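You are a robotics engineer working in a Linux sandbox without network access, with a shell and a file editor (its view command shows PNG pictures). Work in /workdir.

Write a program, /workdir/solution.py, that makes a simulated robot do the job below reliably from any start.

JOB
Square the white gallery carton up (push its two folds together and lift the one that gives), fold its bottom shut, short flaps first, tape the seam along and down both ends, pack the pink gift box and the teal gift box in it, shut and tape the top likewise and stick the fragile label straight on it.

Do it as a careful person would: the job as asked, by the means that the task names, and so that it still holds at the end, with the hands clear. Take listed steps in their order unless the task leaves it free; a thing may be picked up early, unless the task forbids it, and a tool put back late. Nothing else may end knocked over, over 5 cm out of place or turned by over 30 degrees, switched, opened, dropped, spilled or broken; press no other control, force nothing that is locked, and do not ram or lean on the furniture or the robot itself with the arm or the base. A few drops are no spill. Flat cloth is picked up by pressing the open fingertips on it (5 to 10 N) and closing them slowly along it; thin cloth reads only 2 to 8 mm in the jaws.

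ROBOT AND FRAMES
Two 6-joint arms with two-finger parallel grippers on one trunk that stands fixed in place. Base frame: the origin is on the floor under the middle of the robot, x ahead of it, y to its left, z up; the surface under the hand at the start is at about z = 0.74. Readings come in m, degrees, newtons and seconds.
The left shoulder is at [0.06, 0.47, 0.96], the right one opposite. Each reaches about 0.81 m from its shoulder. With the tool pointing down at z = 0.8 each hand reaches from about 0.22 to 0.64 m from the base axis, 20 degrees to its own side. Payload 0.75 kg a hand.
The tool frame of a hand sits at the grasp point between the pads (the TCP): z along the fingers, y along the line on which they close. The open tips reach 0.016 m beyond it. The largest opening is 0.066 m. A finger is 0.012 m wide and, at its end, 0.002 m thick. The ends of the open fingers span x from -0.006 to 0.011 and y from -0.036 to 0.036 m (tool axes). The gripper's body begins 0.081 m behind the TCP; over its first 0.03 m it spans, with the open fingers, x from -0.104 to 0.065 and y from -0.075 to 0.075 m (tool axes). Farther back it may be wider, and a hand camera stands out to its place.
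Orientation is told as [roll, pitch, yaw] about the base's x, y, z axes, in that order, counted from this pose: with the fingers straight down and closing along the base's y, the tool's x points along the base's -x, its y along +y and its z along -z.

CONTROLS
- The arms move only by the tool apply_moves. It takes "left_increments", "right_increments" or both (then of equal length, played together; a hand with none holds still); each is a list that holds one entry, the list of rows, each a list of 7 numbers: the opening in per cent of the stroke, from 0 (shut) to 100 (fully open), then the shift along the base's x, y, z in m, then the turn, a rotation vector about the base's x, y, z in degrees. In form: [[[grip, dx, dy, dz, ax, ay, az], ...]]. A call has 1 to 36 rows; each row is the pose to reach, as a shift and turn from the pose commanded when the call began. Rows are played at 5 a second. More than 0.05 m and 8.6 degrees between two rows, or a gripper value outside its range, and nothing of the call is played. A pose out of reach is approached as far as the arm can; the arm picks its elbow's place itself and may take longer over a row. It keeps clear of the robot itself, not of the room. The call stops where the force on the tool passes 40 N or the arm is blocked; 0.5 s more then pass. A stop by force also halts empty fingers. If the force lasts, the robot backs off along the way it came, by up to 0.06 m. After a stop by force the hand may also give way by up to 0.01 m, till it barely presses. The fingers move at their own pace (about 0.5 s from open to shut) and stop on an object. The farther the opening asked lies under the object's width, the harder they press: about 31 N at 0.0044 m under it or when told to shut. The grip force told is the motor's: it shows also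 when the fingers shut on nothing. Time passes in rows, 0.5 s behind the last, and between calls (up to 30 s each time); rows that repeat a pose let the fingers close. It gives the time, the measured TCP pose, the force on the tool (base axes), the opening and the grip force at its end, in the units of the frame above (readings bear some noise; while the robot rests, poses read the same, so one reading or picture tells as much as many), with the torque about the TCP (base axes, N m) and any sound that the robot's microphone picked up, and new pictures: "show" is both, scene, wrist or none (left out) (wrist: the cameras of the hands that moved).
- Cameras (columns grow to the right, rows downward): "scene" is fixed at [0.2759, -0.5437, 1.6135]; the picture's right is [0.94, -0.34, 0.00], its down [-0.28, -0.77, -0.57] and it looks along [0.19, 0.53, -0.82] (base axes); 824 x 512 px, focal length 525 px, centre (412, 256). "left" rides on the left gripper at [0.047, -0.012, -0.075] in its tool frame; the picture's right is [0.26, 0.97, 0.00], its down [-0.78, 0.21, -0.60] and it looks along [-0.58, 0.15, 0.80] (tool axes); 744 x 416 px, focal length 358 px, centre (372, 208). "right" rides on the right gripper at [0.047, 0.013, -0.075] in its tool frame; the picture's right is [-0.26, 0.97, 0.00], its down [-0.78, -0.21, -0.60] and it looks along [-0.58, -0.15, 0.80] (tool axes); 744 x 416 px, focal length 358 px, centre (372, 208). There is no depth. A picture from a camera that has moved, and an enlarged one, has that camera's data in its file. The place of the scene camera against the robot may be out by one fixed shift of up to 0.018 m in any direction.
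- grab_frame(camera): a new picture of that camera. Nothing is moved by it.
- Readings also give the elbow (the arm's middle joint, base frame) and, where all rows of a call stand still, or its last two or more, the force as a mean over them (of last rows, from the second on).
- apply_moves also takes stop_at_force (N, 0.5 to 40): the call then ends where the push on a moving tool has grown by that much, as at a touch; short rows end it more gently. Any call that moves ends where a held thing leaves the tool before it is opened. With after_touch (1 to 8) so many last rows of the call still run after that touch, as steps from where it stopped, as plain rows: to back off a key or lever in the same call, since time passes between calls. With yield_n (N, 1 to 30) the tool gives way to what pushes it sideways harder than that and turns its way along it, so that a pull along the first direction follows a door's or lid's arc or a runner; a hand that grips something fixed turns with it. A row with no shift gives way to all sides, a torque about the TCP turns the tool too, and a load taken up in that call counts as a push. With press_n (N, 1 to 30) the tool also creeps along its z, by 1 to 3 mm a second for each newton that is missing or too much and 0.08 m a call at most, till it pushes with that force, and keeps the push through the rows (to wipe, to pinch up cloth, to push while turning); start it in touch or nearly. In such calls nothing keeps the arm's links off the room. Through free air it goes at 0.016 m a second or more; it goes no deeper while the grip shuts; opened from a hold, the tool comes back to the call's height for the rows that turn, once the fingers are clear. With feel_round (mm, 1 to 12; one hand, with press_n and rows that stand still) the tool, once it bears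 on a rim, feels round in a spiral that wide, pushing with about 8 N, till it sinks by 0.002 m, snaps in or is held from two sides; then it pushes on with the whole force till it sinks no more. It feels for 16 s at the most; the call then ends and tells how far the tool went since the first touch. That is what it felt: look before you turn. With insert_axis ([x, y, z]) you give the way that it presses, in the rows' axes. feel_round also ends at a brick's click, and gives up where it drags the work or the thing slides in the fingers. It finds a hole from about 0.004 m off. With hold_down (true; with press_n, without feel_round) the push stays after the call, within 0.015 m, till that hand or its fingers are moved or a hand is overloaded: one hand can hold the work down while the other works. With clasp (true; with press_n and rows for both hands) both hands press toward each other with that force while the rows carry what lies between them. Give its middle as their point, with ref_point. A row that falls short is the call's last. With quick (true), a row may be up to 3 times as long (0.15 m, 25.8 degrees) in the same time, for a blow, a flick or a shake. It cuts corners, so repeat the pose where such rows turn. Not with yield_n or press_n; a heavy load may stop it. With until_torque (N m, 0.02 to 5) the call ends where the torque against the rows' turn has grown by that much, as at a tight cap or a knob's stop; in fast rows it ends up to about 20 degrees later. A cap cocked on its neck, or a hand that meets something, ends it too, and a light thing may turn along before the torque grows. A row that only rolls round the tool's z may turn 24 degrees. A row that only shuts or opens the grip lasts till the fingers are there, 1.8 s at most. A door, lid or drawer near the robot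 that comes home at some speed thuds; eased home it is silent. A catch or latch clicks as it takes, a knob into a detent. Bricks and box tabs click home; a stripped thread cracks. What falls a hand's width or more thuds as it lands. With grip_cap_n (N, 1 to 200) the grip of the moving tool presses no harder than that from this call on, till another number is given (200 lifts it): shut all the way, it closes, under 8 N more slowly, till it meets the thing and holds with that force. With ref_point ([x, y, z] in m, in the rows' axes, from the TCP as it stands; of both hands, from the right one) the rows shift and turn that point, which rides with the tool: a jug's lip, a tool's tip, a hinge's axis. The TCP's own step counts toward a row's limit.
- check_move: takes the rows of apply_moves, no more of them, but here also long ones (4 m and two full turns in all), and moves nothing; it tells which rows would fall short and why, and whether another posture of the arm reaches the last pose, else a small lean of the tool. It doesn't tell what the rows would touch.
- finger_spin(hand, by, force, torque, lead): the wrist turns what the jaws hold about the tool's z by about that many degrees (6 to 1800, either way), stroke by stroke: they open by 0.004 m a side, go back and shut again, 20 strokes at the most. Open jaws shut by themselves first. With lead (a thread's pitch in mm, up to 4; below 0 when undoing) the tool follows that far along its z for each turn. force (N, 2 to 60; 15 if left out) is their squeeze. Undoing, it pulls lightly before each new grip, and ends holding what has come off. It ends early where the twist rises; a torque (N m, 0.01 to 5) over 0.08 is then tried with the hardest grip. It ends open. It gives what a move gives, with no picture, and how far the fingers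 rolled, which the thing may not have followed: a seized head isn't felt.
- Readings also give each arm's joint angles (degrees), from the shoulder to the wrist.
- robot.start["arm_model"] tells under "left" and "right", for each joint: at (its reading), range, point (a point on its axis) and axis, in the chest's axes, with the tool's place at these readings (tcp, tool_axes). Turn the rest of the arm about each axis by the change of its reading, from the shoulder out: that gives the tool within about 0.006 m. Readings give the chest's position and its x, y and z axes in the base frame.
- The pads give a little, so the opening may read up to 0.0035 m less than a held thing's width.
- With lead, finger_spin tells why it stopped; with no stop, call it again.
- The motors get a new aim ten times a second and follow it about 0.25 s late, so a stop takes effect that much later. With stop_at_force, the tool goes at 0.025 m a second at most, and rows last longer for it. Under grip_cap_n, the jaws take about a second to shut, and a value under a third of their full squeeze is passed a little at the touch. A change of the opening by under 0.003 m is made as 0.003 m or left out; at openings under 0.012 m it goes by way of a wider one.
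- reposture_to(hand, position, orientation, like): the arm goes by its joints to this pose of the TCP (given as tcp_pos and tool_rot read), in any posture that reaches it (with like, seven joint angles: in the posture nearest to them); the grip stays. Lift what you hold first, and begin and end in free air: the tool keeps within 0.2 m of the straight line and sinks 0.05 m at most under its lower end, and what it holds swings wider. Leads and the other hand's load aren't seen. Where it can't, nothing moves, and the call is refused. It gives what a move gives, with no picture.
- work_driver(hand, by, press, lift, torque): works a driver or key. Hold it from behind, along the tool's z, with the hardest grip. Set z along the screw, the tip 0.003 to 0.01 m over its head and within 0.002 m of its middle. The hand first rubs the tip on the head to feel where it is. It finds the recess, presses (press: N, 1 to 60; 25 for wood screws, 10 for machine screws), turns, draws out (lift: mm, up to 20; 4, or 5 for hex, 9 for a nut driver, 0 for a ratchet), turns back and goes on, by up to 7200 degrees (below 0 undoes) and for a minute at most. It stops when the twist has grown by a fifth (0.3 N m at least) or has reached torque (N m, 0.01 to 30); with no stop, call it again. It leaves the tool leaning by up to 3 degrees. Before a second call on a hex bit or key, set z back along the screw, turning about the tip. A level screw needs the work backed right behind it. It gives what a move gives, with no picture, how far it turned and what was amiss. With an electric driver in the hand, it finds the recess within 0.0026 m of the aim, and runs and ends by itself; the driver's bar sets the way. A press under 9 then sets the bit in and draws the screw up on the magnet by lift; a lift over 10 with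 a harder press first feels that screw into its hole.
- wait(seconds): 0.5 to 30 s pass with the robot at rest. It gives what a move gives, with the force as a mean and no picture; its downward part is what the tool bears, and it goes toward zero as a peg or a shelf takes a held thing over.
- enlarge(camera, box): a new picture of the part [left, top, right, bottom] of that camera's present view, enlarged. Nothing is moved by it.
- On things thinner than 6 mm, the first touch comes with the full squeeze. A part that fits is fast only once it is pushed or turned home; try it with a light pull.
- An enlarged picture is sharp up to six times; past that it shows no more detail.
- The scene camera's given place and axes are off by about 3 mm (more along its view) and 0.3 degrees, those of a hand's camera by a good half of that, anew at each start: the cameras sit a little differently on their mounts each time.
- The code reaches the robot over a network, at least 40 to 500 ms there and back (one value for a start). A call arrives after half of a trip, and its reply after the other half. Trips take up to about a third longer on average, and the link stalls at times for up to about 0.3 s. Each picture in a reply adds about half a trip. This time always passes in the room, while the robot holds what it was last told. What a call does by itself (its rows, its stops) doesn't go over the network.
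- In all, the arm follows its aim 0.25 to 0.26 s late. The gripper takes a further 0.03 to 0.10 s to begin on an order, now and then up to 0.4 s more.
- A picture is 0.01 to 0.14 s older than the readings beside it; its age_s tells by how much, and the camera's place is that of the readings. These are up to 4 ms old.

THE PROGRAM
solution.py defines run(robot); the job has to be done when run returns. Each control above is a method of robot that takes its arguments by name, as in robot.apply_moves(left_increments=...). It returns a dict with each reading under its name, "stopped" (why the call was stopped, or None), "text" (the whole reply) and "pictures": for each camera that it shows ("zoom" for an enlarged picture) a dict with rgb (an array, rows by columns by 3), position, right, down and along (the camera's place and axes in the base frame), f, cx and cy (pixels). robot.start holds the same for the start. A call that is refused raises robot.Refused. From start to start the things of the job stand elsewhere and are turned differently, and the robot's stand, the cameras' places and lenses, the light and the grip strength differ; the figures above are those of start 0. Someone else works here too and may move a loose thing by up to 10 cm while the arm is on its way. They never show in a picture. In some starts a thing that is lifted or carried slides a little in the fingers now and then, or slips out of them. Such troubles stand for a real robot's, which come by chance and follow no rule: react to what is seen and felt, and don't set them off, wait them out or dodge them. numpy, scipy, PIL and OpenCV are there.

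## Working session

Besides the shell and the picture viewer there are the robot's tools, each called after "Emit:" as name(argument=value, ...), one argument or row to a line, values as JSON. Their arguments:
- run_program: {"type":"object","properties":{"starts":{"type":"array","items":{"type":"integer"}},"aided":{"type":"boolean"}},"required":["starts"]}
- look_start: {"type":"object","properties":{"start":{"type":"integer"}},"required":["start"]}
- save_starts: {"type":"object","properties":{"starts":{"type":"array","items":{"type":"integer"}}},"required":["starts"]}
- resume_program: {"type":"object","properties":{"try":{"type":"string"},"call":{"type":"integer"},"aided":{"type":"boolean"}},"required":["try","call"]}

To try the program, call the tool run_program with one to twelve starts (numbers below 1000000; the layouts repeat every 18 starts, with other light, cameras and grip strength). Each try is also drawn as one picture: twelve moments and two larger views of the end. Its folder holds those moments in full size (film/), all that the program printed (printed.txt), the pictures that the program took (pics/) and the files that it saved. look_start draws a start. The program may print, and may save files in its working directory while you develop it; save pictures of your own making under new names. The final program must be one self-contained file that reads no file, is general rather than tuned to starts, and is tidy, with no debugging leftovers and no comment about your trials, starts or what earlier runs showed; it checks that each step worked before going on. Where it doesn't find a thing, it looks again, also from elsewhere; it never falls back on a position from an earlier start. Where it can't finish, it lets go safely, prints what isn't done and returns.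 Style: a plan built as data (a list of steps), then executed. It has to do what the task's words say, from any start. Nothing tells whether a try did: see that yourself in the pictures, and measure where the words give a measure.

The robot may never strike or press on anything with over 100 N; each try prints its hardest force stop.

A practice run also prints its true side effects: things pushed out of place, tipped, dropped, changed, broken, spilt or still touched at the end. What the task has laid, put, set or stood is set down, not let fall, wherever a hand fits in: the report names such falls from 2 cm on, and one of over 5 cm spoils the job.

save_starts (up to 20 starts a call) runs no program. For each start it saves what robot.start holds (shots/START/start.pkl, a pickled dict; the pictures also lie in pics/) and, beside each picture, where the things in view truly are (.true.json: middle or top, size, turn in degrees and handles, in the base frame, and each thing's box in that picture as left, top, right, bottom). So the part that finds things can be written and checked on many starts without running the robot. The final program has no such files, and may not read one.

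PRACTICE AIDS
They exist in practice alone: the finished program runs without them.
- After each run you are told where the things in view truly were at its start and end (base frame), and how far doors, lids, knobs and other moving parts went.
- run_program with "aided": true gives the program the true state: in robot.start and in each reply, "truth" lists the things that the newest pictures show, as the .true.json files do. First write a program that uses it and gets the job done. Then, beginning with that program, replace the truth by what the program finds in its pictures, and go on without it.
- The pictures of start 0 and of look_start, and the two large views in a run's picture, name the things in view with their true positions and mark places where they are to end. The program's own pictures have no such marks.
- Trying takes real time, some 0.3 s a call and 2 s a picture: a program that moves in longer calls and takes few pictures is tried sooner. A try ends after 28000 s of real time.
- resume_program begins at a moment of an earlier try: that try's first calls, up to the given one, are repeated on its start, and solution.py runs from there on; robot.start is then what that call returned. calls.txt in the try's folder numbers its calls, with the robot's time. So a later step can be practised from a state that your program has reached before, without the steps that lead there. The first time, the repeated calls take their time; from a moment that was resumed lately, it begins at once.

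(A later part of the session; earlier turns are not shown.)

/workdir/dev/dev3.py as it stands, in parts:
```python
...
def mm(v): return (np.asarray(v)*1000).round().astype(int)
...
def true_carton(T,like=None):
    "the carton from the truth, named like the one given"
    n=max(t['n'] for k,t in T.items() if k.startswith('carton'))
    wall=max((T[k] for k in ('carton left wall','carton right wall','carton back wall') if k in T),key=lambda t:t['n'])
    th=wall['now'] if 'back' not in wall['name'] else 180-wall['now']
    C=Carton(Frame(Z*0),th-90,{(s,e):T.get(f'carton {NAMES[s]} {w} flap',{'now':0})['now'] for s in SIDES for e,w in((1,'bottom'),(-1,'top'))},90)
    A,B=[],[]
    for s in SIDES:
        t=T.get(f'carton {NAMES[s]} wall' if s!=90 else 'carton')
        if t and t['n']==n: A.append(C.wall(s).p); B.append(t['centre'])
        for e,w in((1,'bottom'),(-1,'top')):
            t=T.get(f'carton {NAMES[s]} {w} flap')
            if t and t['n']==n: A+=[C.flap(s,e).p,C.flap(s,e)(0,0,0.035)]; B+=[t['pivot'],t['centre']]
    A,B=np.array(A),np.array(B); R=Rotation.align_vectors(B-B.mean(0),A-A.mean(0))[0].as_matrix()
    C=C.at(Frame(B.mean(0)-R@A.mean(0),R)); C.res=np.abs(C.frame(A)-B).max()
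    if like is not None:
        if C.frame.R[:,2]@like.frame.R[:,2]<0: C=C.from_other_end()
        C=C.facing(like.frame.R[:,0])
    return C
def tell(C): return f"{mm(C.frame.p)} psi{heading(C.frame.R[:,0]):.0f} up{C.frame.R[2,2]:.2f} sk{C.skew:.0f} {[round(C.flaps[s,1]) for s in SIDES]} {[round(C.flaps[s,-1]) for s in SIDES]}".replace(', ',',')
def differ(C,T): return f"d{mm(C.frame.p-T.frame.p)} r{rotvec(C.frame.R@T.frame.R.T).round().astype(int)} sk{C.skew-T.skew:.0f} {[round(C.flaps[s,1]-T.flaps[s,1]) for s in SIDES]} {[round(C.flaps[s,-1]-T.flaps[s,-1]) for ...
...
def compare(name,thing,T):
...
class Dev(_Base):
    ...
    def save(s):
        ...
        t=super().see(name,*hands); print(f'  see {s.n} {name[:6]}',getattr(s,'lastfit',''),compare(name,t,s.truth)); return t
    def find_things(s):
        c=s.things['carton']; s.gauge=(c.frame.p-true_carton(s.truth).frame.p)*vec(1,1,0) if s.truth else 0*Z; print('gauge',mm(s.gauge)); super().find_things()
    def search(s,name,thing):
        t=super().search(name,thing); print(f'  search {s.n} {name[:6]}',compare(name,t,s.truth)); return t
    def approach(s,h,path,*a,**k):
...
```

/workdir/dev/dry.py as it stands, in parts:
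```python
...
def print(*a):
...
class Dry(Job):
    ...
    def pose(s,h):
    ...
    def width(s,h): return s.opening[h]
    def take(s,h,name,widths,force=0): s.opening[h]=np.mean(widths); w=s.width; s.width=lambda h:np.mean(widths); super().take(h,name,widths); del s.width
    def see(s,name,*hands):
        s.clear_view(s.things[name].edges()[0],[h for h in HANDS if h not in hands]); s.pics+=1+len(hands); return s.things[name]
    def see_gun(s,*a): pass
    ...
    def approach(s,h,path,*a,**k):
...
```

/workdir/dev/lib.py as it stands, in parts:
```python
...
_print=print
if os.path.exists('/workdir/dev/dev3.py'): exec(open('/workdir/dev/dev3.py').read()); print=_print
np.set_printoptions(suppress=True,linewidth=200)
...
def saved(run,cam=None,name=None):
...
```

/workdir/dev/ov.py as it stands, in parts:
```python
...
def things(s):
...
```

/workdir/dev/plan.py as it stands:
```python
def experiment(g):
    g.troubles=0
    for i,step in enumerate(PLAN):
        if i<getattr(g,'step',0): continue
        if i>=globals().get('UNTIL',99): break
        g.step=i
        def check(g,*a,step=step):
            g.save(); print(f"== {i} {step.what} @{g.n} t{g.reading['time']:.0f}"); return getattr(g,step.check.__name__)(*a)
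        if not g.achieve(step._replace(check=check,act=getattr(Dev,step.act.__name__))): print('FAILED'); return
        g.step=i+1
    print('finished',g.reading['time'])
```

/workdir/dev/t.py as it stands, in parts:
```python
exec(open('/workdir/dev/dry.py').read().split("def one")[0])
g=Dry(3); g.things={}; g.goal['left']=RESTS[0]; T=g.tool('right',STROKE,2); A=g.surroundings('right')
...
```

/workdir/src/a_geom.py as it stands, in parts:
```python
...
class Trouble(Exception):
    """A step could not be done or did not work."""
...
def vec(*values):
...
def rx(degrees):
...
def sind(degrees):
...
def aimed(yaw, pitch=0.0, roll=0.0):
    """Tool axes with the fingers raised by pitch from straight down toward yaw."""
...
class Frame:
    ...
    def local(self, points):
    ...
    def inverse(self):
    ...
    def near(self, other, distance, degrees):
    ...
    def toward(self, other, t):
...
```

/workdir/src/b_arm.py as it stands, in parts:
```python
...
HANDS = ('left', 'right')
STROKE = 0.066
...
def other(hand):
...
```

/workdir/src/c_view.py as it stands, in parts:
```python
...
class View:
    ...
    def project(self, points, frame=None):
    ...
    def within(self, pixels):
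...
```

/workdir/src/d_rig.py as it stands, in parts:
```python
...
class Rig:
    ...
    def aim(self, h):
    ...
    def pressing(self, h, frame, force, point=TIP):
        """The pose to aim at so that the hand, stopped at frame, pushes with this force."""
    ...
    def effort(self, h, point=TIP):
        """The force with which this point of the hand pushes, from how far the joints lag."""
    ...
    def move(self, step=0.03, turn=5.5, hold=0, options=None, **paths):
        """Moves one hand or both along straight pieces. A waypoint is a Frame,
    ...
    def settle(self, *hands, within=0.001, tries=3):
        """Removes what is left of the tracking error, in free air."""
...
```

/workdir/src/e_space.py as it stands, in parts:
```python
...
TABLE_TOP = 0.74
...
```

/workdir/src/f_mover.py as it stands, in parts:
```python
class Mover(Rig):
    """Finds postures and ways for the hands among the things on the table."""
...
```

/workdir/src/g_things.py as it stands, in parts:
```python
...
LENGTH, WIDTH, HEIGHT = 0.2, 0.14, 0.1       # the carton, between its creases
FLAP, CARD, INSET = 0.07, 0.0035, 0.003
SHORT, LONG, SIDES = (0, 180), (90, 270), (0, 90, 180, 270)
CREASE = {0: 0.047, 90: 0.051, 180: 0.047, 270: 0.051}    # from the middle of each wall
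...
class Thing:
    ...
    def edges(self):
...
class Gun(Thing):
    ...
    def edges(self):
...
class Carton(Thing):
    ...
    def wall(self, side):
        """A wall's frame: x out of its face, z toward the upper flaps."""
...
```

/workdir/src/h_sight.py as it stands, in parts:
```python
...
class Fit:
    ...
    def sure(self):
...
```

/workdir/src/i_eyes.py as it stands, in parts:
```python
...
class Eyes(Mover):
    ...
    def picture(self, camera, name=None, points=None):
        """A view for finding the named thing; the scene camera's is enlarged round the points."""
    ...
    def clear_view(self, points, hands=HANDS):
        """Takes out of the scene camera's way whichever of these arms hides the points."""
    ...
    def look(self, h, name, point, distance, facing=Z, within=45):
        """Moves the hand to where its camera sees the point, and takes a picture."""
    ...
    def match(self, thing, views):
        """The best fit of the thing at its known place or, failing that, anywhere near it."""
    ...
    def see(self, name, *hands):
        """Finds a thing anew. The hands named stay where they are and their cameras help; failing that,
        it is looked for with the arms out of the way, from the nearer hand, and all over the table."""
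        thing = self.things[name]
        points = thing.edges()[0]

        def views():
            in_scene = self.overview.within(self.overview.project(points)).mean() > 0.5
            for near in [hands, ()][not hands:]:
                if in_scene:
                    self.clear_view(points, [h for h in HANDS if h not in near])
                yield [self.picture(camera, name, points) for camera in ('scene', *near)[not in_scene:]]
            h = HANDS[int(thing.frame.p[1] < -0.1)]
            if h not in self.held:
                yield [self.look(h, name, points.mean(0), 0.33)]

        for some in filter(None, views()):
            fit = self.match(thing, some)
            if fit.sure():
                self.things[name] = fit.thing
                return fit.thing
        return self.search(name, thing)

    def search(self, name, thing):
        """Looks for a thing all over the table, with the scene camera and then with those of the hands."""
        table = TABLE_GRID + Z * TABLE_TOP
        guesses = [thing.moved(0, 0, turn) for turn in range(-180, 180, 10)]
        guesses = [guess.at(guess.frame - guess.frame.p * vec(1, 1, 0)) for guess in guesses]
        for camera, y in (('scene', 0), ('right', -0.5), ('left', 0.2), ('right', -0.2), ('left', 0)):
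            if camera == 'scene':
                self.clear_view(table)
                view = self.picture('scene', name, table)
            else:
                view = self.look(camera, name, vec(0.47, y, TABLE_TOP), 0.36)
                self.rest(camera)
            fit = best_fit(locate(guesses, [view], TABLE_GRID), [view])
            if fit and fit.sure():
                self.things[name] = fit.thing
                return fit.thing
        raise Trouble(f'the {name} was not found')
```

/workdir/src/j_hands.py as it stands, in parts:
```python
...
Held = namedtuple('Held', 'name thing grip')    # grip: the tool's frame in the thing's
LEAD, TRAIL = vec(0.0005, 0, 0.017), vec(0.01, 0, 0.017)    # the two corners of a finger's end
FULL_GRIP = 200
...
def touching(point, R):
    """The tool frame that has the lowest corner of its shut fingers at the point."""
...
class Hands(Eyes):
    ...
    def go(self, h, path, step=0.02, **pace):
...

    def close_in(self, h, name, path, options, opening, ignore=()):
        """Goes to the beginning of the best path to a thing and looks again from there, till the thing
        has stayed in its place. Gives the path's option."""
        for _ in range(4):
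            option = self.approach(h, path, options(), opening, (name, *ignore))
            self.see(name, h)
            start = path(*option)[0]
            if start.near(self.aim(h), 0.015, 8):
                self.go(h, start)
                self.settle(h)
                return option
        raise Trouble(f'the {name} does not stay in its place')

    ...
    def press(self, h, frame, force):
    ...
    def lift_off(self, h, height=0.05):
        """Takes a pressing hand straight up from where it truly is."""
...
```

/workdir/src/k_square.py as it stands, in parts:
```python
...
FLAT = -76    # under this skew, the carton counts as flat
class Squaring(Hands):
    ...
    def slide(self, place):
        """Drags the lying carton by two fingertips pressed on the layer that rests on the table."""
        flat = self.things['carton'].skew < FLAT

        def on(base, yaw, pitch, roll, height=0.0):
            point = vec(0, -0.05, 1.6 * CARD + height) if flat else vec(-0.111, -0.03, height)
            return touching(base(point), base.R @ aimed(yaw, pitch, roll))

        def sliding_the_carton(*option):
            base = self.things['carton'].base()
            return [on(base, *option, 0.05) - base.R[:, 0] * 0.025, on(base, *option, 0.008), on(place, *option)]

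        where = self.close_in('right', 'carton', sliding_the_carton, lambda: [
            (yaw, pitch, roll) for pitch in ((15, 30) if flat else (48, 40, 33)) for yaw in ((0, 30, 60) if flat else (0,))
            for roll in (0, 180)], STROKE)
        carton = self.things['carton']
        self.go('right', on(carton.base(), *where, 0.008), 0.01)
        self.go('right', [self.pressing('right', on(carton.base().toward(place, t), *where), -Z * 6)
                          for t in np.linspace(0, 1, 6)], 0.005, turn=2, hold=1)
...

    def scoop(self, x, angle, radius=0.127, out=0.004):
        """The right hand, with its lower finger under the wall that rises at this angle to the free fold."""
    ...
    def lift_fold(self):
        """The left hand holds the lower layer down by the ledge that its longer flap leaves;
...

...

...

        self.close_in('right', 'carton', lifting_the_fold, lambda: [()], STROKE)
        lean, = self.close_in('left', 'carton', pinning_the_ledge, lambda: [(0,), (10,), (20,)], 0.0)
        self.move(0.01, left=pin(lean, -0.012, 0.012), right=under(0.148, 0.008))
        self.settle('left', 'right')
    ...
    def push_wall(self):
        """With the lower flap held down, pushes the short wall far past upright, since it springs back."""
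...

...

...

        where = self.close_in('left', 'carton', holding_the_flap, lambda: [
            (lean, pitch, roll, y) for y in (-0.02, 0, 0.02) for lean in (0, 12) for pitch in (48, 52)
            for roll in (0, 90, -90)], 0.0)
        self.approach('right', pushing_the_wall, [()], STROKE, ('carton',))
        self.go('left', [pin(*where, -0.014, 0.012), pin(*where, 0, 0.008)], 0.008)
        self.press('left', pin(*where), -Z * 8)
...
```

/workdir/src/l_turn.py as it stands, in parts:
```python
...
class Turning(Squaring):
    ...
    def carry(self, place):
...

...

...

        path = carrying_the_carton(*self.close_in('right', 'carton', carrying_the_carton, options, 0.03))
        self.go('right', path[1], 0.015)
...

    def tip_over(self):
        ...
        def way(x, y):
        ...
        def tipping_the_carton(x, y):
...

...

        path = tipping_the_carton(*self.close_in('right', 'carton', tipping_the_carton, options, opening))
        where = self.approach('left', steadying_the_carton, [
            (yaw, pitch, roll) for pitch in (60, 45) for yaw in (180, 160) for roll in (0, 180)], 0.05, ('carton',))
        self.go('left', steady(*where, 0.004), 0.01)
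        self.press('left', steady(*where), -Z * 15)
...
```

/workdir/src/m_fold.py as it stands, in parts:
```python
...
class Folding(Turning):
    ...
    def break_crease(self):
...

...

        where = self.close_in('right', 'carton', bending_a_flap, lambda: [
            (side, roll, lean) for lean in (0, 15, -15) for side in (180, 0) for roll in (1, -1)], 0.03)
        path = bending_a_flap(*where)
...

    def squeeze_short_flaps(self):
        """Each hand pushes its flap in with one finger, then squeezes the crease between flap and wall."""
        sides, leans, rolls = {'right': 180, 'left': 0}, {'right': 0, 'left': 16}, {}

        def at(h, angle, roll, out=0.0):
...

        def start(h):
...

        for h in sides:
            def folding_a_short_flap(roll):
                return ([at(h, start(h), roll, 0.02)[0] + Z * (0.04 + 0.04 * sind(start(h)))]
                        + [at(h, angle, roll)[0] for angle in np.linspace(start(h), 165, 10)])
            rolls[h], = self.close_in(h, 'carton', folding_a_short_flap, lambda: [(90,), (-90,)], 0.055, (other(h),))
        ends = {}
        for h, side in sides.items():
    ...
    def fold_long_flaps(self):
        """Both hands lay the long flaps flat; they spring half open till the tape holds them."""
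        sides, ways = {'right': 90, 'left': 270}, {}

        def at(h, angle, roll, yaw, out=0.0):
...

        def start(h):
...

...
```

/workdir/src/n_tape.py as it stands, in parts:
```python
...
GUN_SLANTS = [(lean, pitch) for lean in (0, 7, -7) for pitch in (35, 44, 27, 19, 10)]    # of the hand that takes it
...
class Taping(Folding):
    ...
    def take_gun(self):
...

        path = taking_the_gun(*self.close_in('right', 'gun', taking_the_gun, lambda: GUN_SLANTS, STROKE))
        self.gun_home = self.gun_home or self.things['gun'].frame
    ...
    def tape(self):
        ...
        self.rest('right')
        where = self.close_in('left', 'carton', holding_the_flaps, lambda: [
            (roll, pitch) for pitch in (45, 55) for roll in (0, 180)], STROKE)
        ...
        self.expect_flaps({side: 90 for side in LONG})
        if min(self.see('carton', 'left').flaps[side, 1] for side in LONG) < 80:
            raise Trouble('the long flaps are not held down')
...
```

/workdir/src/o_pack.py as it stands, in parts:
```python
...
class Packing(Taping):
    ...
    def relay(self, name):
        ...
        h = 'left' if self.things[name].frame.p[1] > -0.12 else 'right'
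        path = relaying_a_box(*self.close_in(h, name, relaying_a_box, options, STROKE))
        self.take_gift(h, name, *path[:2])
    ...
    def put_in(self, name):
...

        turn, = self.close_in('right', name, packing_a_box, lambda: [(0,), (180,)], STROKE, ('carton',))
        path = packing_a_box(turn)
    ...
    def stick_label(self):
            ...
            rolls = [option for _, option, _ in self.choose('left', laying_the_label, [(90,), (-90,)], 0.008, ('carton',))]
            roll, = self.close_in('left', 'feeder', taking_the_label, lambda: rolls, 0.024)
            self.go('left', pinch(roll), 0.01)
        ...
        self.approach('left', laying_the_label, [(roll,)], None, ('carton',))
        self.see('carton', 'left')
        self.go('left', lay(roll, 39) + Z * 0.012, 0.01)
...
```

```bash
cd /workdir; python3 - <<'E'
import re
def sub(f,*pairs):
    s=open(f).read()
    for a,b in zip(pairs[::2],pairs[1::2]):
        assert s.count(a)==1,(f,a,s.count(a)); s=s.replace(a,b)
    open(f,'w').write(s)
open('dev/ed.py','w').write('''def sub(f,*pairs):
    f='/workdir/'+f; s=open(f).read()
    for a,b in zip(pairs[::2],pairs[1::2]):
        assert s.count(a)==1,(f,a,s.count(a)); s=s.replace(a,b)
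    open(f,'w').write(s)
def between(f,a,b,new):
    f='/workdir/'+f; s=open(f).read(); i=s.index(a); j=s.index(b,i+1) if b else len(s); open(f,'w').write(s[:i]+new+s[j:])
''')
exec(open('dev/ed.py').read())
between('src/i_eyes.py',"    def see(","    def search(",'''    def adopt(self, name, views):
        fit = self.match(self.things[name], views)
        if fit.sure():
            self.things[name] = fit.thing
        return fit.sure()

    def glance(self, name, *hands):
        """Tells whether the thing is found with the scene camera and those of these hands, which stay put."""
        points, cameras = self.things[name].edges()[0], hands
        if self.overview.within(self.overview.project(points)).mean() > 0.5:
            self.clear_view(points, [h for h in HANDS if h not in hands])
            cameras = 'scene', *hands
        return bool(cameras) and self.adopt(name, [self.picture(camera, name, points) for camera in cameras])

    def see(self, name):
        """Finds a thing anew: with the arms out of the way, else from the nearer hand, else all over the table."""
        if not self.glance(name):
            middle = self.things[name].edges()[0].mean(0)
            h = HANDS[int(middle[1] < -0.1)]
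            if h in self.held or not self.adopt(name, [self.look(h, name, middle, 0.33)]):
                self.search(name, self.things[name])
        return self.things[name]

''')
sub('src/i_eyes.py',"""                self.things[name] = fit.thing
                return fit.thing
        raise""","""                self.things[name] = fit.thing
                return
        raise""")
between('src/j_hands.py',"    def close_in(","    def take(",'''    def close_in(self, name, *ways):
        """Takes the hands to the beginnings of their best paths to a thing and looks again from there,
        till the thing has stayed in its place. Gives the paths' options."""
        hands, doubted = [way.hand for way in ways], False
        for _ in range(5):
            chosen = [self.approach(h, path, options() if callable(options) else options, opening, (name, *ignore))
                      for h, path, options, opening, ignore in ways]
            if not self.glance(name, *hands) and not doubted:
                doubted = self.see(name)
                continue
            starts = {way.hand: way.path(*option)[0] for way, option in zip(ways, chosen)}
            if all(starts[h].near(self.aim(h), 0.015, 8) for h in hands):
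                self.move(0.02, **starts)
                self.settle(*hands)
                return chosen if len(chosen) > 1 else chosen[0]
        raise Trouble(f'the {name} does not stay in its place')

''')
sub('src/j_hands.py',"""LEAD, TRAIL""","""Way = namedtuple('Way', 'hand path options opening ignore', defaults=((),))    # as for Mover.choose
LEAD, TRAIL""".replace("LEAD, TRAIL","LEAD,  TRAIL")) if 0 else None
s=open('src/j_hands.py').read(); s=s.replace("LEAD, TRAIL = ","Way = namedtuple('Way', 'hand path options opening ignore', defaults=((),))    # as for Mover.choose\nLEAD, TRAIL = ",1); open('src/j_hands.py','w').write(s)
sub('src/k_square.py',"""self.close_in('right', 'carton', sliding_the_carton, lambda: [""","""self.close_in('carton', Way('right', sliding_the_carton, [""","""            for roll in (0, 180)], STROKE)""","""            for roll in (0, 180)], STROKE))""",
"""        self.close_in('right', 'carton', lifting_the_fold, lambda: [()], STROKE)
        lean, = self.close_in('left', 'carton', pinning_the_ledge, lambda: [(0,), (10,), (20,)], 0.0)
""","""        _, (lean,) = self.close_in('carton', Way('right', lifting_the_fold, [()], STROKE),
                                   Way('left', pinning_the_ledge, [(0,), (10,), (20,)], 0.0))
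""","""        where = self.close_in('left', 'carton', holding_the_flap, lambda: [
            (lean, pitch, roll, y) for y in (-0.02, 0, 0.02) for lean in (0, 12) for pitch in (48, 52)
            for roll in (0, 90, -90)], 0.0)
        self.approach('right', pushing_the_wall, [()], STROKE, ('carton',))
""","""        options = [(lean, pitch, roll, y) for y in (-0.02, 0, 0.02) for lean in (0, 12) for pitch in (48, 52)
                   for roll in (0, 90, -90)]
        where, _ = self.close_in('carton', Way('left', holding_the_flap, options, 0.0),
                                 Way('right', pushing_the_wall, [()], STROKE))
""")
sub('src/l_turn.py',"self.close_in('right', 'carton', carrying_the_carton, options, 0.03)","self.close_in('carton', Way('right', carrying_the_carton, options, 0.03))",
"""        path = tipping_the_carton(*self.close_in('right', 'carton', tipping_the_carton, options, opening))
        where = self.approach('left', steadying_the_carton, [
            (yaw, pitch, roll) for pitch in (60, 45) for yaw in (180, 160) for roll in (0, 180)], 0.05, ('carton',))
""","""        place, where = self.close_in('carton', Way('right', tipping_the_carton, options, opening), Way(
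            'left', steadying_the_carton,
            [(yaw, pitch, roll) for pitch in (60, 45) for yaw in (180, 160) for roll in (0, 180)], 0.05))
        path = tipping_the_carton(*place)
""")
sub('src/m_fold.py',"""self.close_in('right', 'carton', bending_a_flap, lambda: [""","""self.close_in('carton', Way('right', bending_a_flap, [""","for roll in (1, -1)], 0.03)","for roll in (1, -1)], 0.03))",
"{'right': 180, 'left': 0}, {'right': 0, 'left': 16}, {}","{'right': 180, 'left': 0}, {'right': 0, 'left': 16}","sides, leans, rolls =","sides, leans =",
"""        for h in sides:
            def folding_a_short_flap(roll):
                return ([at(h, start(h), roll, 0.02)[0] + Z * (0.04 + 0.04 * sind(start(h)))]
                        + [at(h, angle, roll)[0] for angle in np.linspace(start(h), 165, 10)])
            rolls[h], = self.close_in(h, 'carton', folding_a_short_flap, lambda: [(90,), (-90,)], 0.055, (other(h),))
""","""        def folding_a_short_flap(h, roll):
            return ([at(h, start(h), roll, 0.02)[0] + Z * (0.04 + 0.04 * sind(start(h)))]
                    + [at(h, angle, roll)[0] for angle in np.linspace(start(h), 175, 10)])

        rolls = dict(self.close_in('carton', *[Way(h, folding_a_short_flap, [(h, 90), (h, -90)], 0.055, (other(h),))
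                                               for h in sides]))
""","sides, ways = {'right': 90, 'left': 270}, {}","sides = {'right': 90, 'left': 270}",
"""        for h in sides:
            def folding_a_long_flap(*option):
                return [at(h, start(h), *option, 0.025) + Z * 0.02] + [at(h, a, *option) for a in np.linspace(start(h), 90, 7)]
            ways[h] = self.close_in(h, 'carton', folding_a_long_flap, lambda: [
                (roll, yaw) for yaw in (0, 20, -20, 40, -40, 55, -55) for roll in (0, 90, -90, 180)], 0.0, (other(h),))
""","""        def folding_a_long_flap(h, option):
            return [at(h, start(h), *option, 0.025) + Z * 0.02] + [at(h, a, *option) for a in np.linspace(start(h), 90, 7)]

        options = [(roll, yaw) for yaw in (0, 20, -20, 40, -40, 55, -55) for roll in (0, 90, -90, 180)]
        ways = dict(self.close_in('carton', *[Way(h, folding_a_long_flap, [(h, o) for o in options], 0.0, (other(h),))
                                              for h in sides]))
""")
sub('src/n_tape.py',"self.close_in('right', 'gun', taking_the_gun, lambda: GUN_SLANTS, STROKE)","self.close_in('gun', Way('right', taking_the_gun, GUN_SLANTS, STROKE))",
"self.close_in('left', 'carton', holding_the_flaps, lambda: [","self.close_in('carton', Way('left', holding_the_flaps, [","for roll in (0, 180)], STROKE)","for roll in (0, 180)], STROKE))",
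"if min(self.see('carton', 'left').flaps[side, 1] for side in LONG) < 80:","if not self.glance('carton', 'left') or min(self.things['carton'].flaps[side, 1] for side in LONG) < 80:")
sub('src/o_pack.py',"self.close_in(h, name, relaying_a_box, options, STROKE)","self.close_in(name, Way(h, relaying_a_box, options, STROKE))",
"self.close_in('right', name, packing_a_box, lambda: [(0,), (180,)], STROKE, ('carton',))","self.close_in(name, Way('right', packing_a_box, [(0,), (180,)], STROKE, ('carton',)))",
"self.close_in('left', 'feeder', taking_the_label, lambda: rolls, 0.024)","self.close_in('feeder', Way('left', taking_the_label, rolls, 0.024))","self.see('carton', 'left')","self.glance('carton', 'left')")
between('dev/dev3.py',"    def see(s,name,*hands):","    def find_things(","""    def adopt(s,name,views):
        if name=='carton' and globals().get('CHEAT'):
            t=s.match(s.things[name],views).thing; T=true_carton(s.truth,t); T=T.at(T.frame+s.gauge)
            bad=not t.frame.near(T.frame,0.004,2.5) or abs(t.skew-T.skew)>3 or max(abs(t.flaps[x,1]-T.flaps[x,1]) for x in SIDES)>6
            print(f'  see {s.n}',s.lastfit,'CHEAT' if bad else '','T'+tell(T),'|',differ(t,T)); s.things[name]=T if bad else t; return True
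        r=super().adopt(name,views); print(f'  see {s.n} {name[:6]}',s.lastfit,compare(name,s.things[name],s.truth)); return r
""")
sub('dev/dev3.py',"t=super().search(name,thing); print(f'  search {s.n} {name[:6]}',compare(name,t,s.truth)); return t","super().search(name,thing); print(f'  search {s.n} {name[:6]}',compare(name,s.things[name],s.truth))")
sub('dev/dry.py',"def see(s,name,*hands):","def glance(s,name,*hands):","s.pics+=1+len(hands); return s.things[name]","s.pics+=1+len(hands); return True")
E
python3 dev/dry.py 3 15 6 1 && dev/mk dev/plan.py UNTIL=6 CHEAT=1
```

```text
15 ok [(0.28, 'dabbing_the_label')] ['run_strip:159 r-trunk 3', 'run_strip:160 r-trunk 3']
3 ok [(0.28, 'dabbing_the_label'), (0.39, 'laying_the_label')] ['run_strip:159 r-trunk 3', 'run_strip:160 r-trunk 3']
6 ok [(0.32, 'dabbing_the_label'), (0.39, 'laying_the_label')] ['run_strip:159 r-trunk 3', 'run_strip:160 r-trunk 3']
1 ok [(0.28, 'dabbing_the_label'), (0.3, 'laying_the_label')] ['run_strip:159 r-trunk 3', 'run_strip:160 r-trunk 3']
built
```

Emit:
resume_program(
  try="080_start6",
  call=60,
  aided=true,
)

```text
start 6: the program ran to its end; ended at 333 s after 113 calls; force stops 0; side effects: none; picture: runs/081_start6/film.png
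truly, at the start (base frame, m): white gallery carton middle [0.47, -0.02, 0.742], turned -90.0 degrees; pink gift box middle [0.379, 0.22, 0.757], turned -93.0 degrees; white gallery carton inside top [0.425, -0.02, 0.813], turned -90.0 degrees; teal gift box middle [0.473, 0.229, 0.757], turned -105.0 degrees; fragile label middle [0.585, 0.26, 0.815], turned -93.0 degrees; white gallery carton front bottom flap middle [0.384, -0.02, 0.742], turned to 0.0 degrees (shut 90.0, open 0.0); white gallery carton left bottom flap middle [0.388, 0.01, 0.748], turned to 0.0 degrees (shut 90.0, open 0.0); white gallery carton back bottom flap middle [0.384, -0.16, 0.751], turned to 0.0 degrees (shut 90.0, open 0.0); label feeder middle [0.611, 0.259, 0.777], turned -93.0 degrees; white gallery carton right bottom flap middle [0.388, -0.19, 0.744], turned to -0.0 degrees (shut 90.0, open 0.0); white gallery carton left wall middle [0.47, 0.01, 0.748], turned to 2.0 degrees (shut 90.0, open 0.0); white gallery carton back wall middle [0.47, -0.16, 0.751], turned to 178.0 degrees (shut 90.0, open 0.0); white gallery carton right wall middle [0.47, -0.19, 0.744], turned to 2.0 degrees (shut 90.0, open 0.0); white gallery carton left top flap middle [0.552, 0.01, 0.748], turned to 0.0 degrees (shut 90.0, open 0.0); white gallery carton front top flap middle [0.556, -0.02, 0.742], turned to 0.0 degrees (shut 90.0, open 0.0); white gallery carton back top flap middle [0.556, -0.16, 0.751], turned to 0.0 degrees (shut 90.0, open 0.0)
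truly, at the end (base frame, m): pink gift box middle [0.379, 0.22, 0.757], turned -93.0 degrees; white gallery carton inside top [0.41, -0.016, 0.813], turned -94.0 degrees; teal gift box middle [0.473, 0.229, 0.757], turned -105.0 degrees; fragile label middle [0.585, 0.26, 0.815], turned -93.0 degrees; red tape gun middle [0.503, -0.453, 0.769], turned 10.0 degrees; white gallery carton right bottom flap middle [0.359, -0.183, 0.744], turned to -0.0 degrees (shut 90.0, open 0.0); white gallery carton right wall middle [0.442, -0.189, 0.744], turned to 2.0 degrees (shut 90.0, open 0.0); white gallery carton back bottom flap middle [0.358, -0.153, 0.751], turned to 0.0 degrees (shut 90.0, open 0.0); white gallery carton back wall middle [0.444, -0.159, 0.751], turned to 178.0 degrees (shut 90.0, open 0.0); white gallery carton right top flap middle [0.524, -0.195, 0.744], turned to -0.0 degrees (shut 90.0, open 0.0); label feeder middle [0.611, 0.259, 0.777], turned -93.0 degrees; white gallery carton back top flap middle [0.53, -0.166, 0.751], turned to 0.0 degrees (shut 90.0, open 0.0)
truly, parts that move: white gallery carton front bottom flap turns from 90 (shut) to 0 (open) degrees: 0 at the start, 0 to 0 on the way, 0 at the end; white gallery carton left bottom flap turns from 90 (shut) to 0 (open) degrees: 0 at the start, 0 to 0 on the way, 0 at the end; white gallery carton back bottom flap turns from 90 (shut) to 0 (open) degrees: 0 at the start, 0 to 0 on the way, 0 at the end; white gallery carton right bottom flap turns from 90 (shut) to 0 (open) degrees: -0 at the start, -0 to -0 on the way, -0 at the end; white gallery carton left wall turns from 90 (shut) to 0 (open) degrees: 2 at the start, 2 to 2 on the way, 2 at the end; white gallery carton back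 wall turns from 90 (shut) to 0 (open) degrees: 178 at the start, 178 to 178 on the way, 178 at the end; white gallery carton right wall turns from 90 (shut) to 0 (open) degrees: 2 at the start, 2 to 2 on the way, 2 at the end; white gallery carton left top flap turns from 90 (shut) to 0 (open) degrees: 0 at the start, 0 to 0 on the way, 0 at the end
```

```bash
cd /workdir; dev/log
```

```text
#### 081_start6
resumed (np.float64(0.018), -80, '/workdir/runs/080_start6/st/60.pkl')
== 2 square the carton up @60 t156
  see 61 1v b1.00 s0.07  T[470 -90 749] psi90 up0.00 sk-88 [0,0,0,0] [0,0,0,0] | d[ 0  0 -3] r[-2  0  0] sk0 [0,0,0,0] [0,0,0,0]
   62 r sliding_the_carton [0, 15, 0]
  see 64 2v b0.99 s0.05  T[470 -90 746] psi90 up-0.00 sk-88 [0,0,0,0] [0,0,0,0] | d[0 1 0] r[0 0 0] sk0 [0,0,0,0] [0,0,0,0]
== 2 square the carton up @73 t178
  see 74 1v b1.00 s0.07  T[455 -90 749] psi88 up0.00 sk-88 [0,0,0,0] [0,0,0,0] | d[ 0  0 -3] r[-2  0  0] sk0 [0,0,0,0] [0,0,0,0]
   75 r sliding_the_carton [0, 15, 0]
  see 77 2v b0.99 s0.05  T[455 -90 746] psi88 up0.00 sk-88 [0,0,0,0] [0,0,0,0] | d[0 1 0] r[0 0 0] sk0 [0,0,0,0] [0,0,0,0]
== 2 square the carton up @83 t194
  see 84 1v b1.00 s0.07  T[450 -89 749] psi87 up0.00 sk-88 [0,0,0,0] [0,0,0,0] | d[ 0  0 -3] r[-2  0  0] sk0 [0,0,0,0] [0,0,0,0]
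   85 r sliding_the_carton [0, 15, 0]
  see 87 2v b1.00 s0.05  T[451 -89 746] psi87 up0.00 sk-88 [0,0,0,0] [0,0,0,0] | d[0 1 0] r[0 0 0] sk-0 [0,0,0,0] [0,0,0,0]
== 2 square the carton up @94 t212
  see 95 1v b1.00 s0.07  T[450 -89 749] psi87 up-0.00 sk-88 [0,0,0,0] [0,0,0,0] | d[ 0  0 -3] r[-2  0  0] sk0 [0,0,0,0] [0,0,0,0]
   96 r sliding_the_carton [0, 15, 0]
  see 98 2v b0.99 s0.05  T[450 -89 746] psi87 up0.00 sk-88 [0,0,0,0] [0,0,0,0] | d[0 1 0] r[0 0 0] sk-0 [0,0,0,0] [0,0,0,0]
== 2 square the carton up @104 t228
  see 105 1v b1.00 s0.07  T[450 -88 749] psi87 up0.00 sk-88 [0,0,0,0] [0,0,0,0] | d[ 0  0 -3] r[-2  0  0] sk0 [0,0,0,0] [0,0,0,0]
   106 r sliding_the_carton [0, 15, 0]
  see 108 2v b0.99 s0.05  T[451 -88 746] psi87 up-0.00 sk-88 [0,0,0,0] [0,0,0,0] | d[0 1 0] r[0 0 0] sk-0 [0,0,0,0] [0,0,0,0]
== 2 square the carton up @115 t245
  see 116 1v b1.00 s0.07  T[450 -89 749] psi87 up-0.00 sk-88 [0,0,0,0] [0,0,0,0] | d[ 0  0 -2] r[-2  0  0] sk0 [0,0,0,0] [0,0,0,-1]
   117 r sliding_the_carton [0, 15, 0]
  see 119 2v b0.99 s0.05  T[450 -89 746] psi87 up-0.00 sk-88 [0,0,0,0] [0,0,0,0] | d[0 1 0] r[0 0 0] sk-0 [0,0,0,0] [0,0,1,-1]
== 2 square the carton up @125 t261
  see 126 1v b1.00 s0.07  T[449 -89 749] psi87 up0.00 sk-88 [0,0,0,0] [0,0,0,0] | d[ 0  0 -3] r[-2  0  0] sk0 [0,0,0,0] [0,0,1,-1]
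   127 r sliding_the_carton [0, 15, 0]
  see 129 2v b1.00 s0.05  T[449 -89 746] psi87 up0.00 sk-88 [0,0,0,0] [0,0,0,0] | d[0 1 0] r[0 0 0] sk-0 [0,0,0,0] [0,0,1,-1]
== 2 square the carton up @135 t278
  see 136 1v b1.00 s0.07  T[449 -90 749] psi87 up-0.00 sk-88 [0,0,0,0] [0,0,0,0] | d[ 0  0 -3] r[-2  0  0] sk0 [0,0,0,0] [0,0,1,-1]
   137 r sliding_the_carton [0, 15, 0]
  see 139 2v b0.99 s0.05  T[449 -90 746] psi87 up0.00 sk-88 [0,0,0,0] [0,0,0,0] | d[0 1 0] r[0 0 0] sk-0 [0,0,0,0] [0,0,1,-1]
== 2 square the carton up @148 t297
  see 149 1v b1.00 s0.07  T[450 -89 749] psi86 up-0.00 sk-88 [0,0,0,0] [0,0,0,0] | d[ 0  0 -2] r[-2  0  0] sk0 [0,0,0,0] [0,0,1,-1]
   150 r sliding_the_carton [0, 15, 0]
  see 152 2v b0.99 s0.05  T[450 -88 746] psi86 up0.00 sk-88 [0,0,0,0] [0,0,0,0] | d[0 1 0] r[0 0 0] sk-0 [0,0,1,0] [0,0,1,-1]
== 2 square the carton up @159 t314
  see 160 1v b1.00 s0.07  T[450 -88 749] psi86 up-0.00 sk-88 [0,0,0,0] [0,0,0,0] | d[ 0  0 -3] r[-2  0  0] sk0 [0,0,1,0] [0,0,1,-1]
   161 r sliding_the_carton [0, 15, 0]
  see 163 2v b1.00 s0.04  T[450 -88 746] psi86 up0.00 sk-88 [0,0,0,0] [0,0,0,0] | d[0 1 0] r[0 0 0] sk-0 [0,0,1,0] [0,0,1,-1]
== 2 square the carton up @172 t333
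  see 173 1v b1.00 s0.07  T[449 -89 749] psi86 up-0.00 sk-88 [0,0,0,0] [0,0,0,0] | d[ 0  0 -3] r[-2  0  0] sk0 [0,0,1,0] [0,0,1,-1]
FAILED
end call 173 real 134 cpu 8
```

```bash
cd /workdir; python3 - <<'E'
exec(open('dev/ed.py').read())
between('src/k_square.py',"    def slide(","    def scoop(",'''    def slide(self, place):
        """Presses the lying carton flat with a fingertip of each hand and drags it."""
        def on(base, angle, h, yaw, pitch, height=0.0):
            point = vec(-0.02, LENGTH / 2, 1.5 * CARD + height) - rx(-angle) @ Y * (0.06 if h == 'left' else WIDTH)
            return touching(base(point - Y * 0.1 * (h == 'right')), base.R @ aimed(yaw, pitch))

        def sliding_the_carton(*option):
            base, angle = self.things['carton'].base(), self.things['carton'].skew + 90
            return [on(base, angle, *option, 0.04), on(base, angle, *option, 0.004), on(base, 0, *option), on(place, 0, *option)]

        options = self.close_in('carton', *[Way(h, sliding_the_carton, [
            (h, -yaw * self.arms[h].side, pitch) for pitch in (25, 40, 55) for yaw in (45, 20, 70)], 0.0) for h in HANDS])
        carton = self.things['carton']
        base, angles = carton.base(), np.linspace(carton.skew + 90, 2, 5)
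        self.move(0.008, **{o[0]: [on(base, angle, *o, 0.004) for angle in angles] for o in options})
        self.move(0.005, 2, 1, **{o[0]: [self.pressing(o[0], on(base.toward(place, t), 1, *o), -Z * 6)
                                         for t in np.linspace(0, 1, 6)] for o in options})
        self.move(0.008, **{o[0]: [self.pose(o[0]) + Z * 0.005] + [on(place, angle, *o, 0.02) for angle in angles[::-1]]
                            for o in options})
        self.things['carton'] = carton.at(place @ base.inverse() @ carton.frame)

''')
between('src/k_square.py',"        flat = carton.skew < FLAT\n        if not","    def handy_place",'''        if carton.skew >= FLAT:
            with contextlib.suppress(NoPosture):
                return self.push_wall()
        elif carton.base().near(place, 0.014, 5):
            return self.lift_fold()
        self.slide(place)

''')
E
cat > dev/t.py <<'E'
exec(open('/workdir/dev/lib.py').read())
for d in list(saved('081'))[:3]:
    T=true_carton(d['truth']); print(d['n'],T.res,tell(T),[(k,t['centre']) for k,t in d['truth'].items() if t['n']==d['n'] and 'flap' not in k and 'carton' in k and 'centre' in t])
E
python3 dev/t.py; python3 dev/dry.py 1 13 3 2 6 5 | cut -c1-150
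```

```text
61 6.152298497849595e-05 [470 -90 749] psi90 up0.00 sk-88 [0,0,0,0] [0,0,0,0] [('carton back wall', [0.47, -0.16, 0.751]), ('carton right wall', [0.47, -0.19, 0.744])]
63 0.000573947996267532 [470 -90 746] psi90 up-0.00 sk-88 [0,0,0,0] [0,0,0,0] [('carton left wall', [0.47, 0.01, 0.748]), ('carton back wall', [0.47, -0.16, 0.751]), ('carton right wall', [0.47, -0.19, 0.744])]
64 0.000573947996267532 [470 -90 746] psi90 up-0.00 sk-88 [0,0,0,0] [0,0,0,0] [('carton left wall', [0.47, 0.01, 0.748]), ('carton back wall', [0.47, -0.16, 0.751]), ('carton right wall', [0.47, -0.19, 0.744])]
1 square the carton up: the left hand has no posture for sliding the carton ['square_up:21', 'slide:42', 'close_in:29', 'approach:55', 'approach:69', 
3 ok [(0.28, 'dabbing_the_label'), (0.39, 'laying_the_label')] ['run_strip:159 r-trunk 3', 'run_strip:160 r-trunk 3']
13 ok [(0.22, 'relaying_a_box'), (0.28, 'dabbing_the_label'), (0.3, 'laying_the_label'), (0.3, 'sliding_the_carton'), (0.31, 'taking_the_label')] ['ru
2 ok [(0.28, 'dabbing_the_label'), (0.28, 'sliding_the_carton')] ['run_strip:159 r-trunk 3', 'run_strip:160 r-trunk 3']
6 ok [(0.32, 'dabbing_the_label'), (0.39, 'laying_the_label')] ['run_strip:159 r-trunk 3', 'run_strip:160 r-trunk 3']
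5 ok [(0.28, 'dabbing_the_label'), (0.39, 'taking_the_label')] ['run_strip:159 r-trunk 3', 'run_strip:160 r-trunk 3']
```

```bash
cd /workdir; python3 - <<'E'
exec(open('dev/ed.py').read())
sub('src/k_square.py',"vec(-0.02, LENGTH / 2, 1.5","vec(-0.03, LENGTH / 2, 1.5","(0.06 if h == 'left'","(0.03 if h == 'left'")
sub('dev/dev3.py',"B.append(t['centre'])\n","B.append(t['centre'])\n        if t and t['n']==n and s!=90: A.append(C.wall(s).p+Z*0.1); B.append(np.array(t['centre'])+0.1*np.array(t['axis']))\n")
E
python3 dev/t.py | cut -c1-90; python3 dev/dry.py 1 2 | cut -c1-150;  dev/mk dev/plan.py UNTIL=6 CHEAT=1
```

```text
61 6.108689162517833e-05 [470 -90 749] psi90 up0.00 sk-88 [0,0,0,0] [0,0,0,0] [('carton ba
63 0.0005786009920653035 [470 -90 746] psi90 up0.00 sk-88 [0,0,0,0] [0,0,0,0] [('carton le
64 0.0005786009920653035 [470 -90 746] psi90 up0.00 sk-88 [0,0,0,0] [0,0,0,0] [('carton le
1 square the carton up: the left hand has no posture for sliding the carton ['square_up:21', 'slide:42', 'close_in:29', 'approach:55', 'approach:69', 
2 ok [(0.28, 'dabbing_the_label')] ['run_strip:159 r-trunk 3', 'run_strip:160 r-trunk 3', 'slide:47 l-pink gift box -4', 'slide:49 l-pink gift box 1']
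built
```

Emit:
resume_program(
  try="080_start6",
  call=60,
  aided=true,
)

```text
start 6: the program ran to its end; ended at 208 s after 32 calls; force stops 0; side effects: pk carton front bottom is still touched; picture: runs/082_start6/film.png
truly, at the start (base frame, m): white gallery carton middle [0.47, -0.02, 0.742], turned -90.0 degrees; pink gift box middle [0.379, 0.22, 0.757], turned -93.0 degrees; white gallery carton inside top [0.425, -0.02, 0.813], turned -90.0 degrees; teal gift box middle [0.473, 0.229, 0.757], turned -105.0 degrees; fragile label middle [0.585, 0.26, 0.815], turned -93.0 degrees; white gallery carton front bottom flap middle [0.384, -0.02, 0.742], turned to 0.0 degrees (shut 90.0, open 0.0); white gallery carton left bottom flap middle [0.388, 0.01, 0.748], turned to 0.0 degrees (shut 90.0, open 0.0); white gallery carton back bottom flap middle [0.384, -0.16, 0.751], turned to 0.0 degrees (shut 90.0, open 0.0); label feeder middle [0.611, 0.259, 0.777], turned -93.0 degrees; white gallery carton right bottom flap middle [0.388, -0.19, 0.744], turned to -0.0 degrees (shut 90.0, open 0.0); white gallery carton left wall middle [0.47, 0.01, 0.748], turned to 2.0 degrees (shut 90.0, open 0.0); white gallery carton back wall middle [0.47, -0.16, 0.751], turned to 178.0 degrees (shut 90.0, open 0.0); white gallery carton right wall middle [0.47, -0.19, 0.744], turned to 2.0 degrees (shut 90.0, open 0.0); white gallery carton left top flap middle [0.552, 0.01, 0.748], turned to 0.0 degrees (shut 90.0, open 0.0); white gallery carton front top flap middle [0.556, -0.02, 0.742], turned to 0.0 degrees (shut 90.0, open 0.0); white gallery carton back top flap middle [0.556, -0.16, 0.751], turned to 0.0 degrees (shut 90.0, open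 0.0)
truly, at the end (base frame, m): pink gift box middle [0.379, 0.22, 0.757], turned -93.0 degrees; white gallery carton inside top [0.426, -0.015, 0.814], turned -99.0 degrees; teal gift box middle [0.473, 0.229, 0.757], turned -105.0 degrees; fragile label middle [0.585, 0.26, 0.815], turned -93.0 degrees; white gallery carton front bottom flap middle [0.385, -0.009, 0.742], turned to -0.0 degrees (shut 90.0, open 0.0); white gallery carton left bottom flap middle [0.393, 0.02, 0.748], turned to 0.0 degrees (shut 90.0, open 0.0); white gallery carton right bottom flap middle [0.363, -0.178, 0.744], turned to -0.0 degrees (shut 90.0, open 0.0); white gallery carton back bottom flap middle [0.364, -0.147, 0.751], turned to 0.0 degrees (shut 90.0, open 0.0); white gallery carton right wall middle [0.445, -0.19, 0.744], turned to 2.0 degrees (shut 90.0, open 0.0); white gallery carton back wall middle [0.449, -0.16, 0.751], turned to 178.0 degrees (shut 90.0, open 0.0); white gallery carton left wall middle [0.474, 0.008, 0.748], turned to 2.0 degrees (shut 90.0, open 0.0); white gallery carton right top flap middle [0.526, -0.202, 0.744], turned to -0.0 degrees (shut 90.0, open 0.0); white gallery carton back top flap middle [0.534, -0.173, 0.751], turned to 0.0 degrees (shut 90.0, open 0.0); white gallery carton front top flap middle [0.555, -0.035, 0.742], turned to 0.0 degrees (shut 90.0, open 0.0); white gallery carton left top flap middle [0.556, -0.004, 0.748], turned to 0.0 degrees (shut 90.0, open 0.0); label feeder middle [0.611, 0.259, 0.777], turned -93.0 degrees
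truly, parts that move: white gallery carton front bottom flap turns from 90 (shut) to 0 (open) degrees: 0 at the start, 0 to 0 on the way, -0 at the end; white gallery carton left bottom flap turns from 90 (shut) to 0 (open) degrees: 0 at the start, 0 to 0 on the way, 0 at the end; white gallery carton back bottom flap turns from 90 (shut) to 0 (open) degrees: 0 at the start, 0 to 0 on the way, 0 at the end; white gallery carton right bottom flap turns from 90 (shut) to 0 (open) degrees: -0 at the start, -0 to -0 on the way, -0 at the end; white gallery carton left wall turns from 90 (shut) to 0 (open) degrees: 2 at the start, 2 to 2 on the way, 2 at the end; white gallery carton back wall turns from 90 (shut) to 0 (open) degrees: 178 at the start, 178 to 178 on the way, 178 at the end; white gallery carton right wall turns from 90 (shut) to 0 (open) degrees: 2 at the start, 2 to 2 on the way, 2 at the end; white gallery carton left top flap turns from 90 (shut) to 0 (open) degrees: 0 at the start, 0 to 0 on the way, 0 at the end
```

```bash
cd /workdir; dev/log
```

```text
#### 082_start6
resumed (np.float64(0.018), -81, '/workdir/runs/081_start6/st/60.pkl')
== 2 square the carton up @60 t156
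  see 61 1v b1.00 s0.07  T[470 -90 749] psi90 up0.00 sk-88 [0,0,0,0] [0,0,0,0] | d[ 0  0 -3] r[-2  0  0] sk0 [0,0,0,0] [0,0,0,0]
   62 l sliding_the_carton ['left', -45, 25]
   63 r sliding_the_carton ['right', 20, 25]
  see 66 3v b1.00 s0.04  T[470 -90 746] psi90 up0.00 sk-88 [0,0,0,0] [0,0,0,0] | d[ 0 -1  1] r[0 0 0] sk1 [0,0,0,0] [0,0,0,0]
== 2 square the carton up @74 t184
  see 75 1v b1.00 s0.07  T[456 -89 747] psi83 up0.00 sk-88 [0,0,0,0] [0,0,0,0] | d[ 0 -1  0] r[0 0 0] sk1 [0,0,0,0] [0,0,0,0]
   76 r lifting_the_fold []
   77 l pinning_the_ledge [0]
  see 80 3v b0.95 s0.04  T[456 -89 746] psi83 up0.00 sk-88 [0,0,0,0] [0,0,0,0] | d[0 0 0] r[0 0 0] sk-0 [0,0,0,0] [0,0,0,0]
at edge [-115.7  -15.     2.7]
touch [2 0] ledge 0.0 [-114.1  -18.3   -1.3]
square the carton up: the finger has missed the lower flap
   at 92 ['lift_fold:1495']
halted
end call 92 real 43 cpu 2
```

```bash
cd /workdir; cat > dev/x2.py <<'E'
def experiment(g):
    g.glance('carton'); g.picture('scene'); 
    def pin(pitch,roll,x,z):
        base=g.things['carton'].base(); R=base.R@aimed(0,pitch,roll); f=touching(base(0,-0.02,z-CARD),R)
        ahead=max(base.local(f(c+Y*y))[0] for c in (LEAD,TRAIL) for y in (-.002,.002))
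        return f+base.R[:,0]*(x-CREASE[0]-FLAP-ahead)
    def low(): 
        f=g.pose('left'); return min(f(c+Y*y)[2] for c in (LEAD,TRAIL) for y in (-.002,.002))-TABLE_TOP
    def ahead():
        f=g.pose('left'); b=true_carton(g.truth).base(); return round(1000*(max(b.local(f(c+Y*y))[0] for c in (LEAD,TRAIL) for y in (-.002,.002))+0.117),1)
    def true(): g.things['carton']=true_carton(g.truth)
    for pitch,roll in ((12,0),(42,90)):
        true()
        def pinning(r): return [pin(pitch,r,-0.014,0.04),pin(pitch,r,0,0.005)]
        roll,=g.approach('left',pinning,[(roll,),(-roll,)],0.0,('carton',))
        for h in (0.004,0.0055,0.007,0.0085):
            true(); b0=g.things['carton'].base()
            g.go('left',pin(pitch,roll,-0.012,0.008),0.01); g.settle('left')
            g.press('left',pin(pitch,roll,-0.012,0),-Z*4); t=low()
            g.go('left',pin(pitch,roll,-0.009,t+h),0.004); g.settle('left'); z0=low()
            g.go('left',pin(pitch,roll,0.003,t+h),0.003,hold=1); z1=low(); a1=ahead()
            here=g.pose('left')
            g.press('left',here-Z*(z1-t-0.003),-Z*4); z2=low(); a2=ahead()
            print(pitch,roll,h,'touch',round(t*1000,1),'hover',round((z0-t)*1000,1),round((z1-t)*1000,1),'ahead',a1,'| ledge',round((z2-t)*1000,1),'ahead',a2,'moved',mm(b0.local(true_carton(g.truth).base().p)),'eff',g.effort('left').round(1),g.truth['carton left bottom flap']['now'])
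            if (pitch,h)==(42,0.0055): g.save(); print('saved',g.n)
            g.lift_off('left',0.015)
        g.go('left',pin(pitch,roll,-0.014,0.04))
E
dev/mk dev/x2.py
```

```text
built
```

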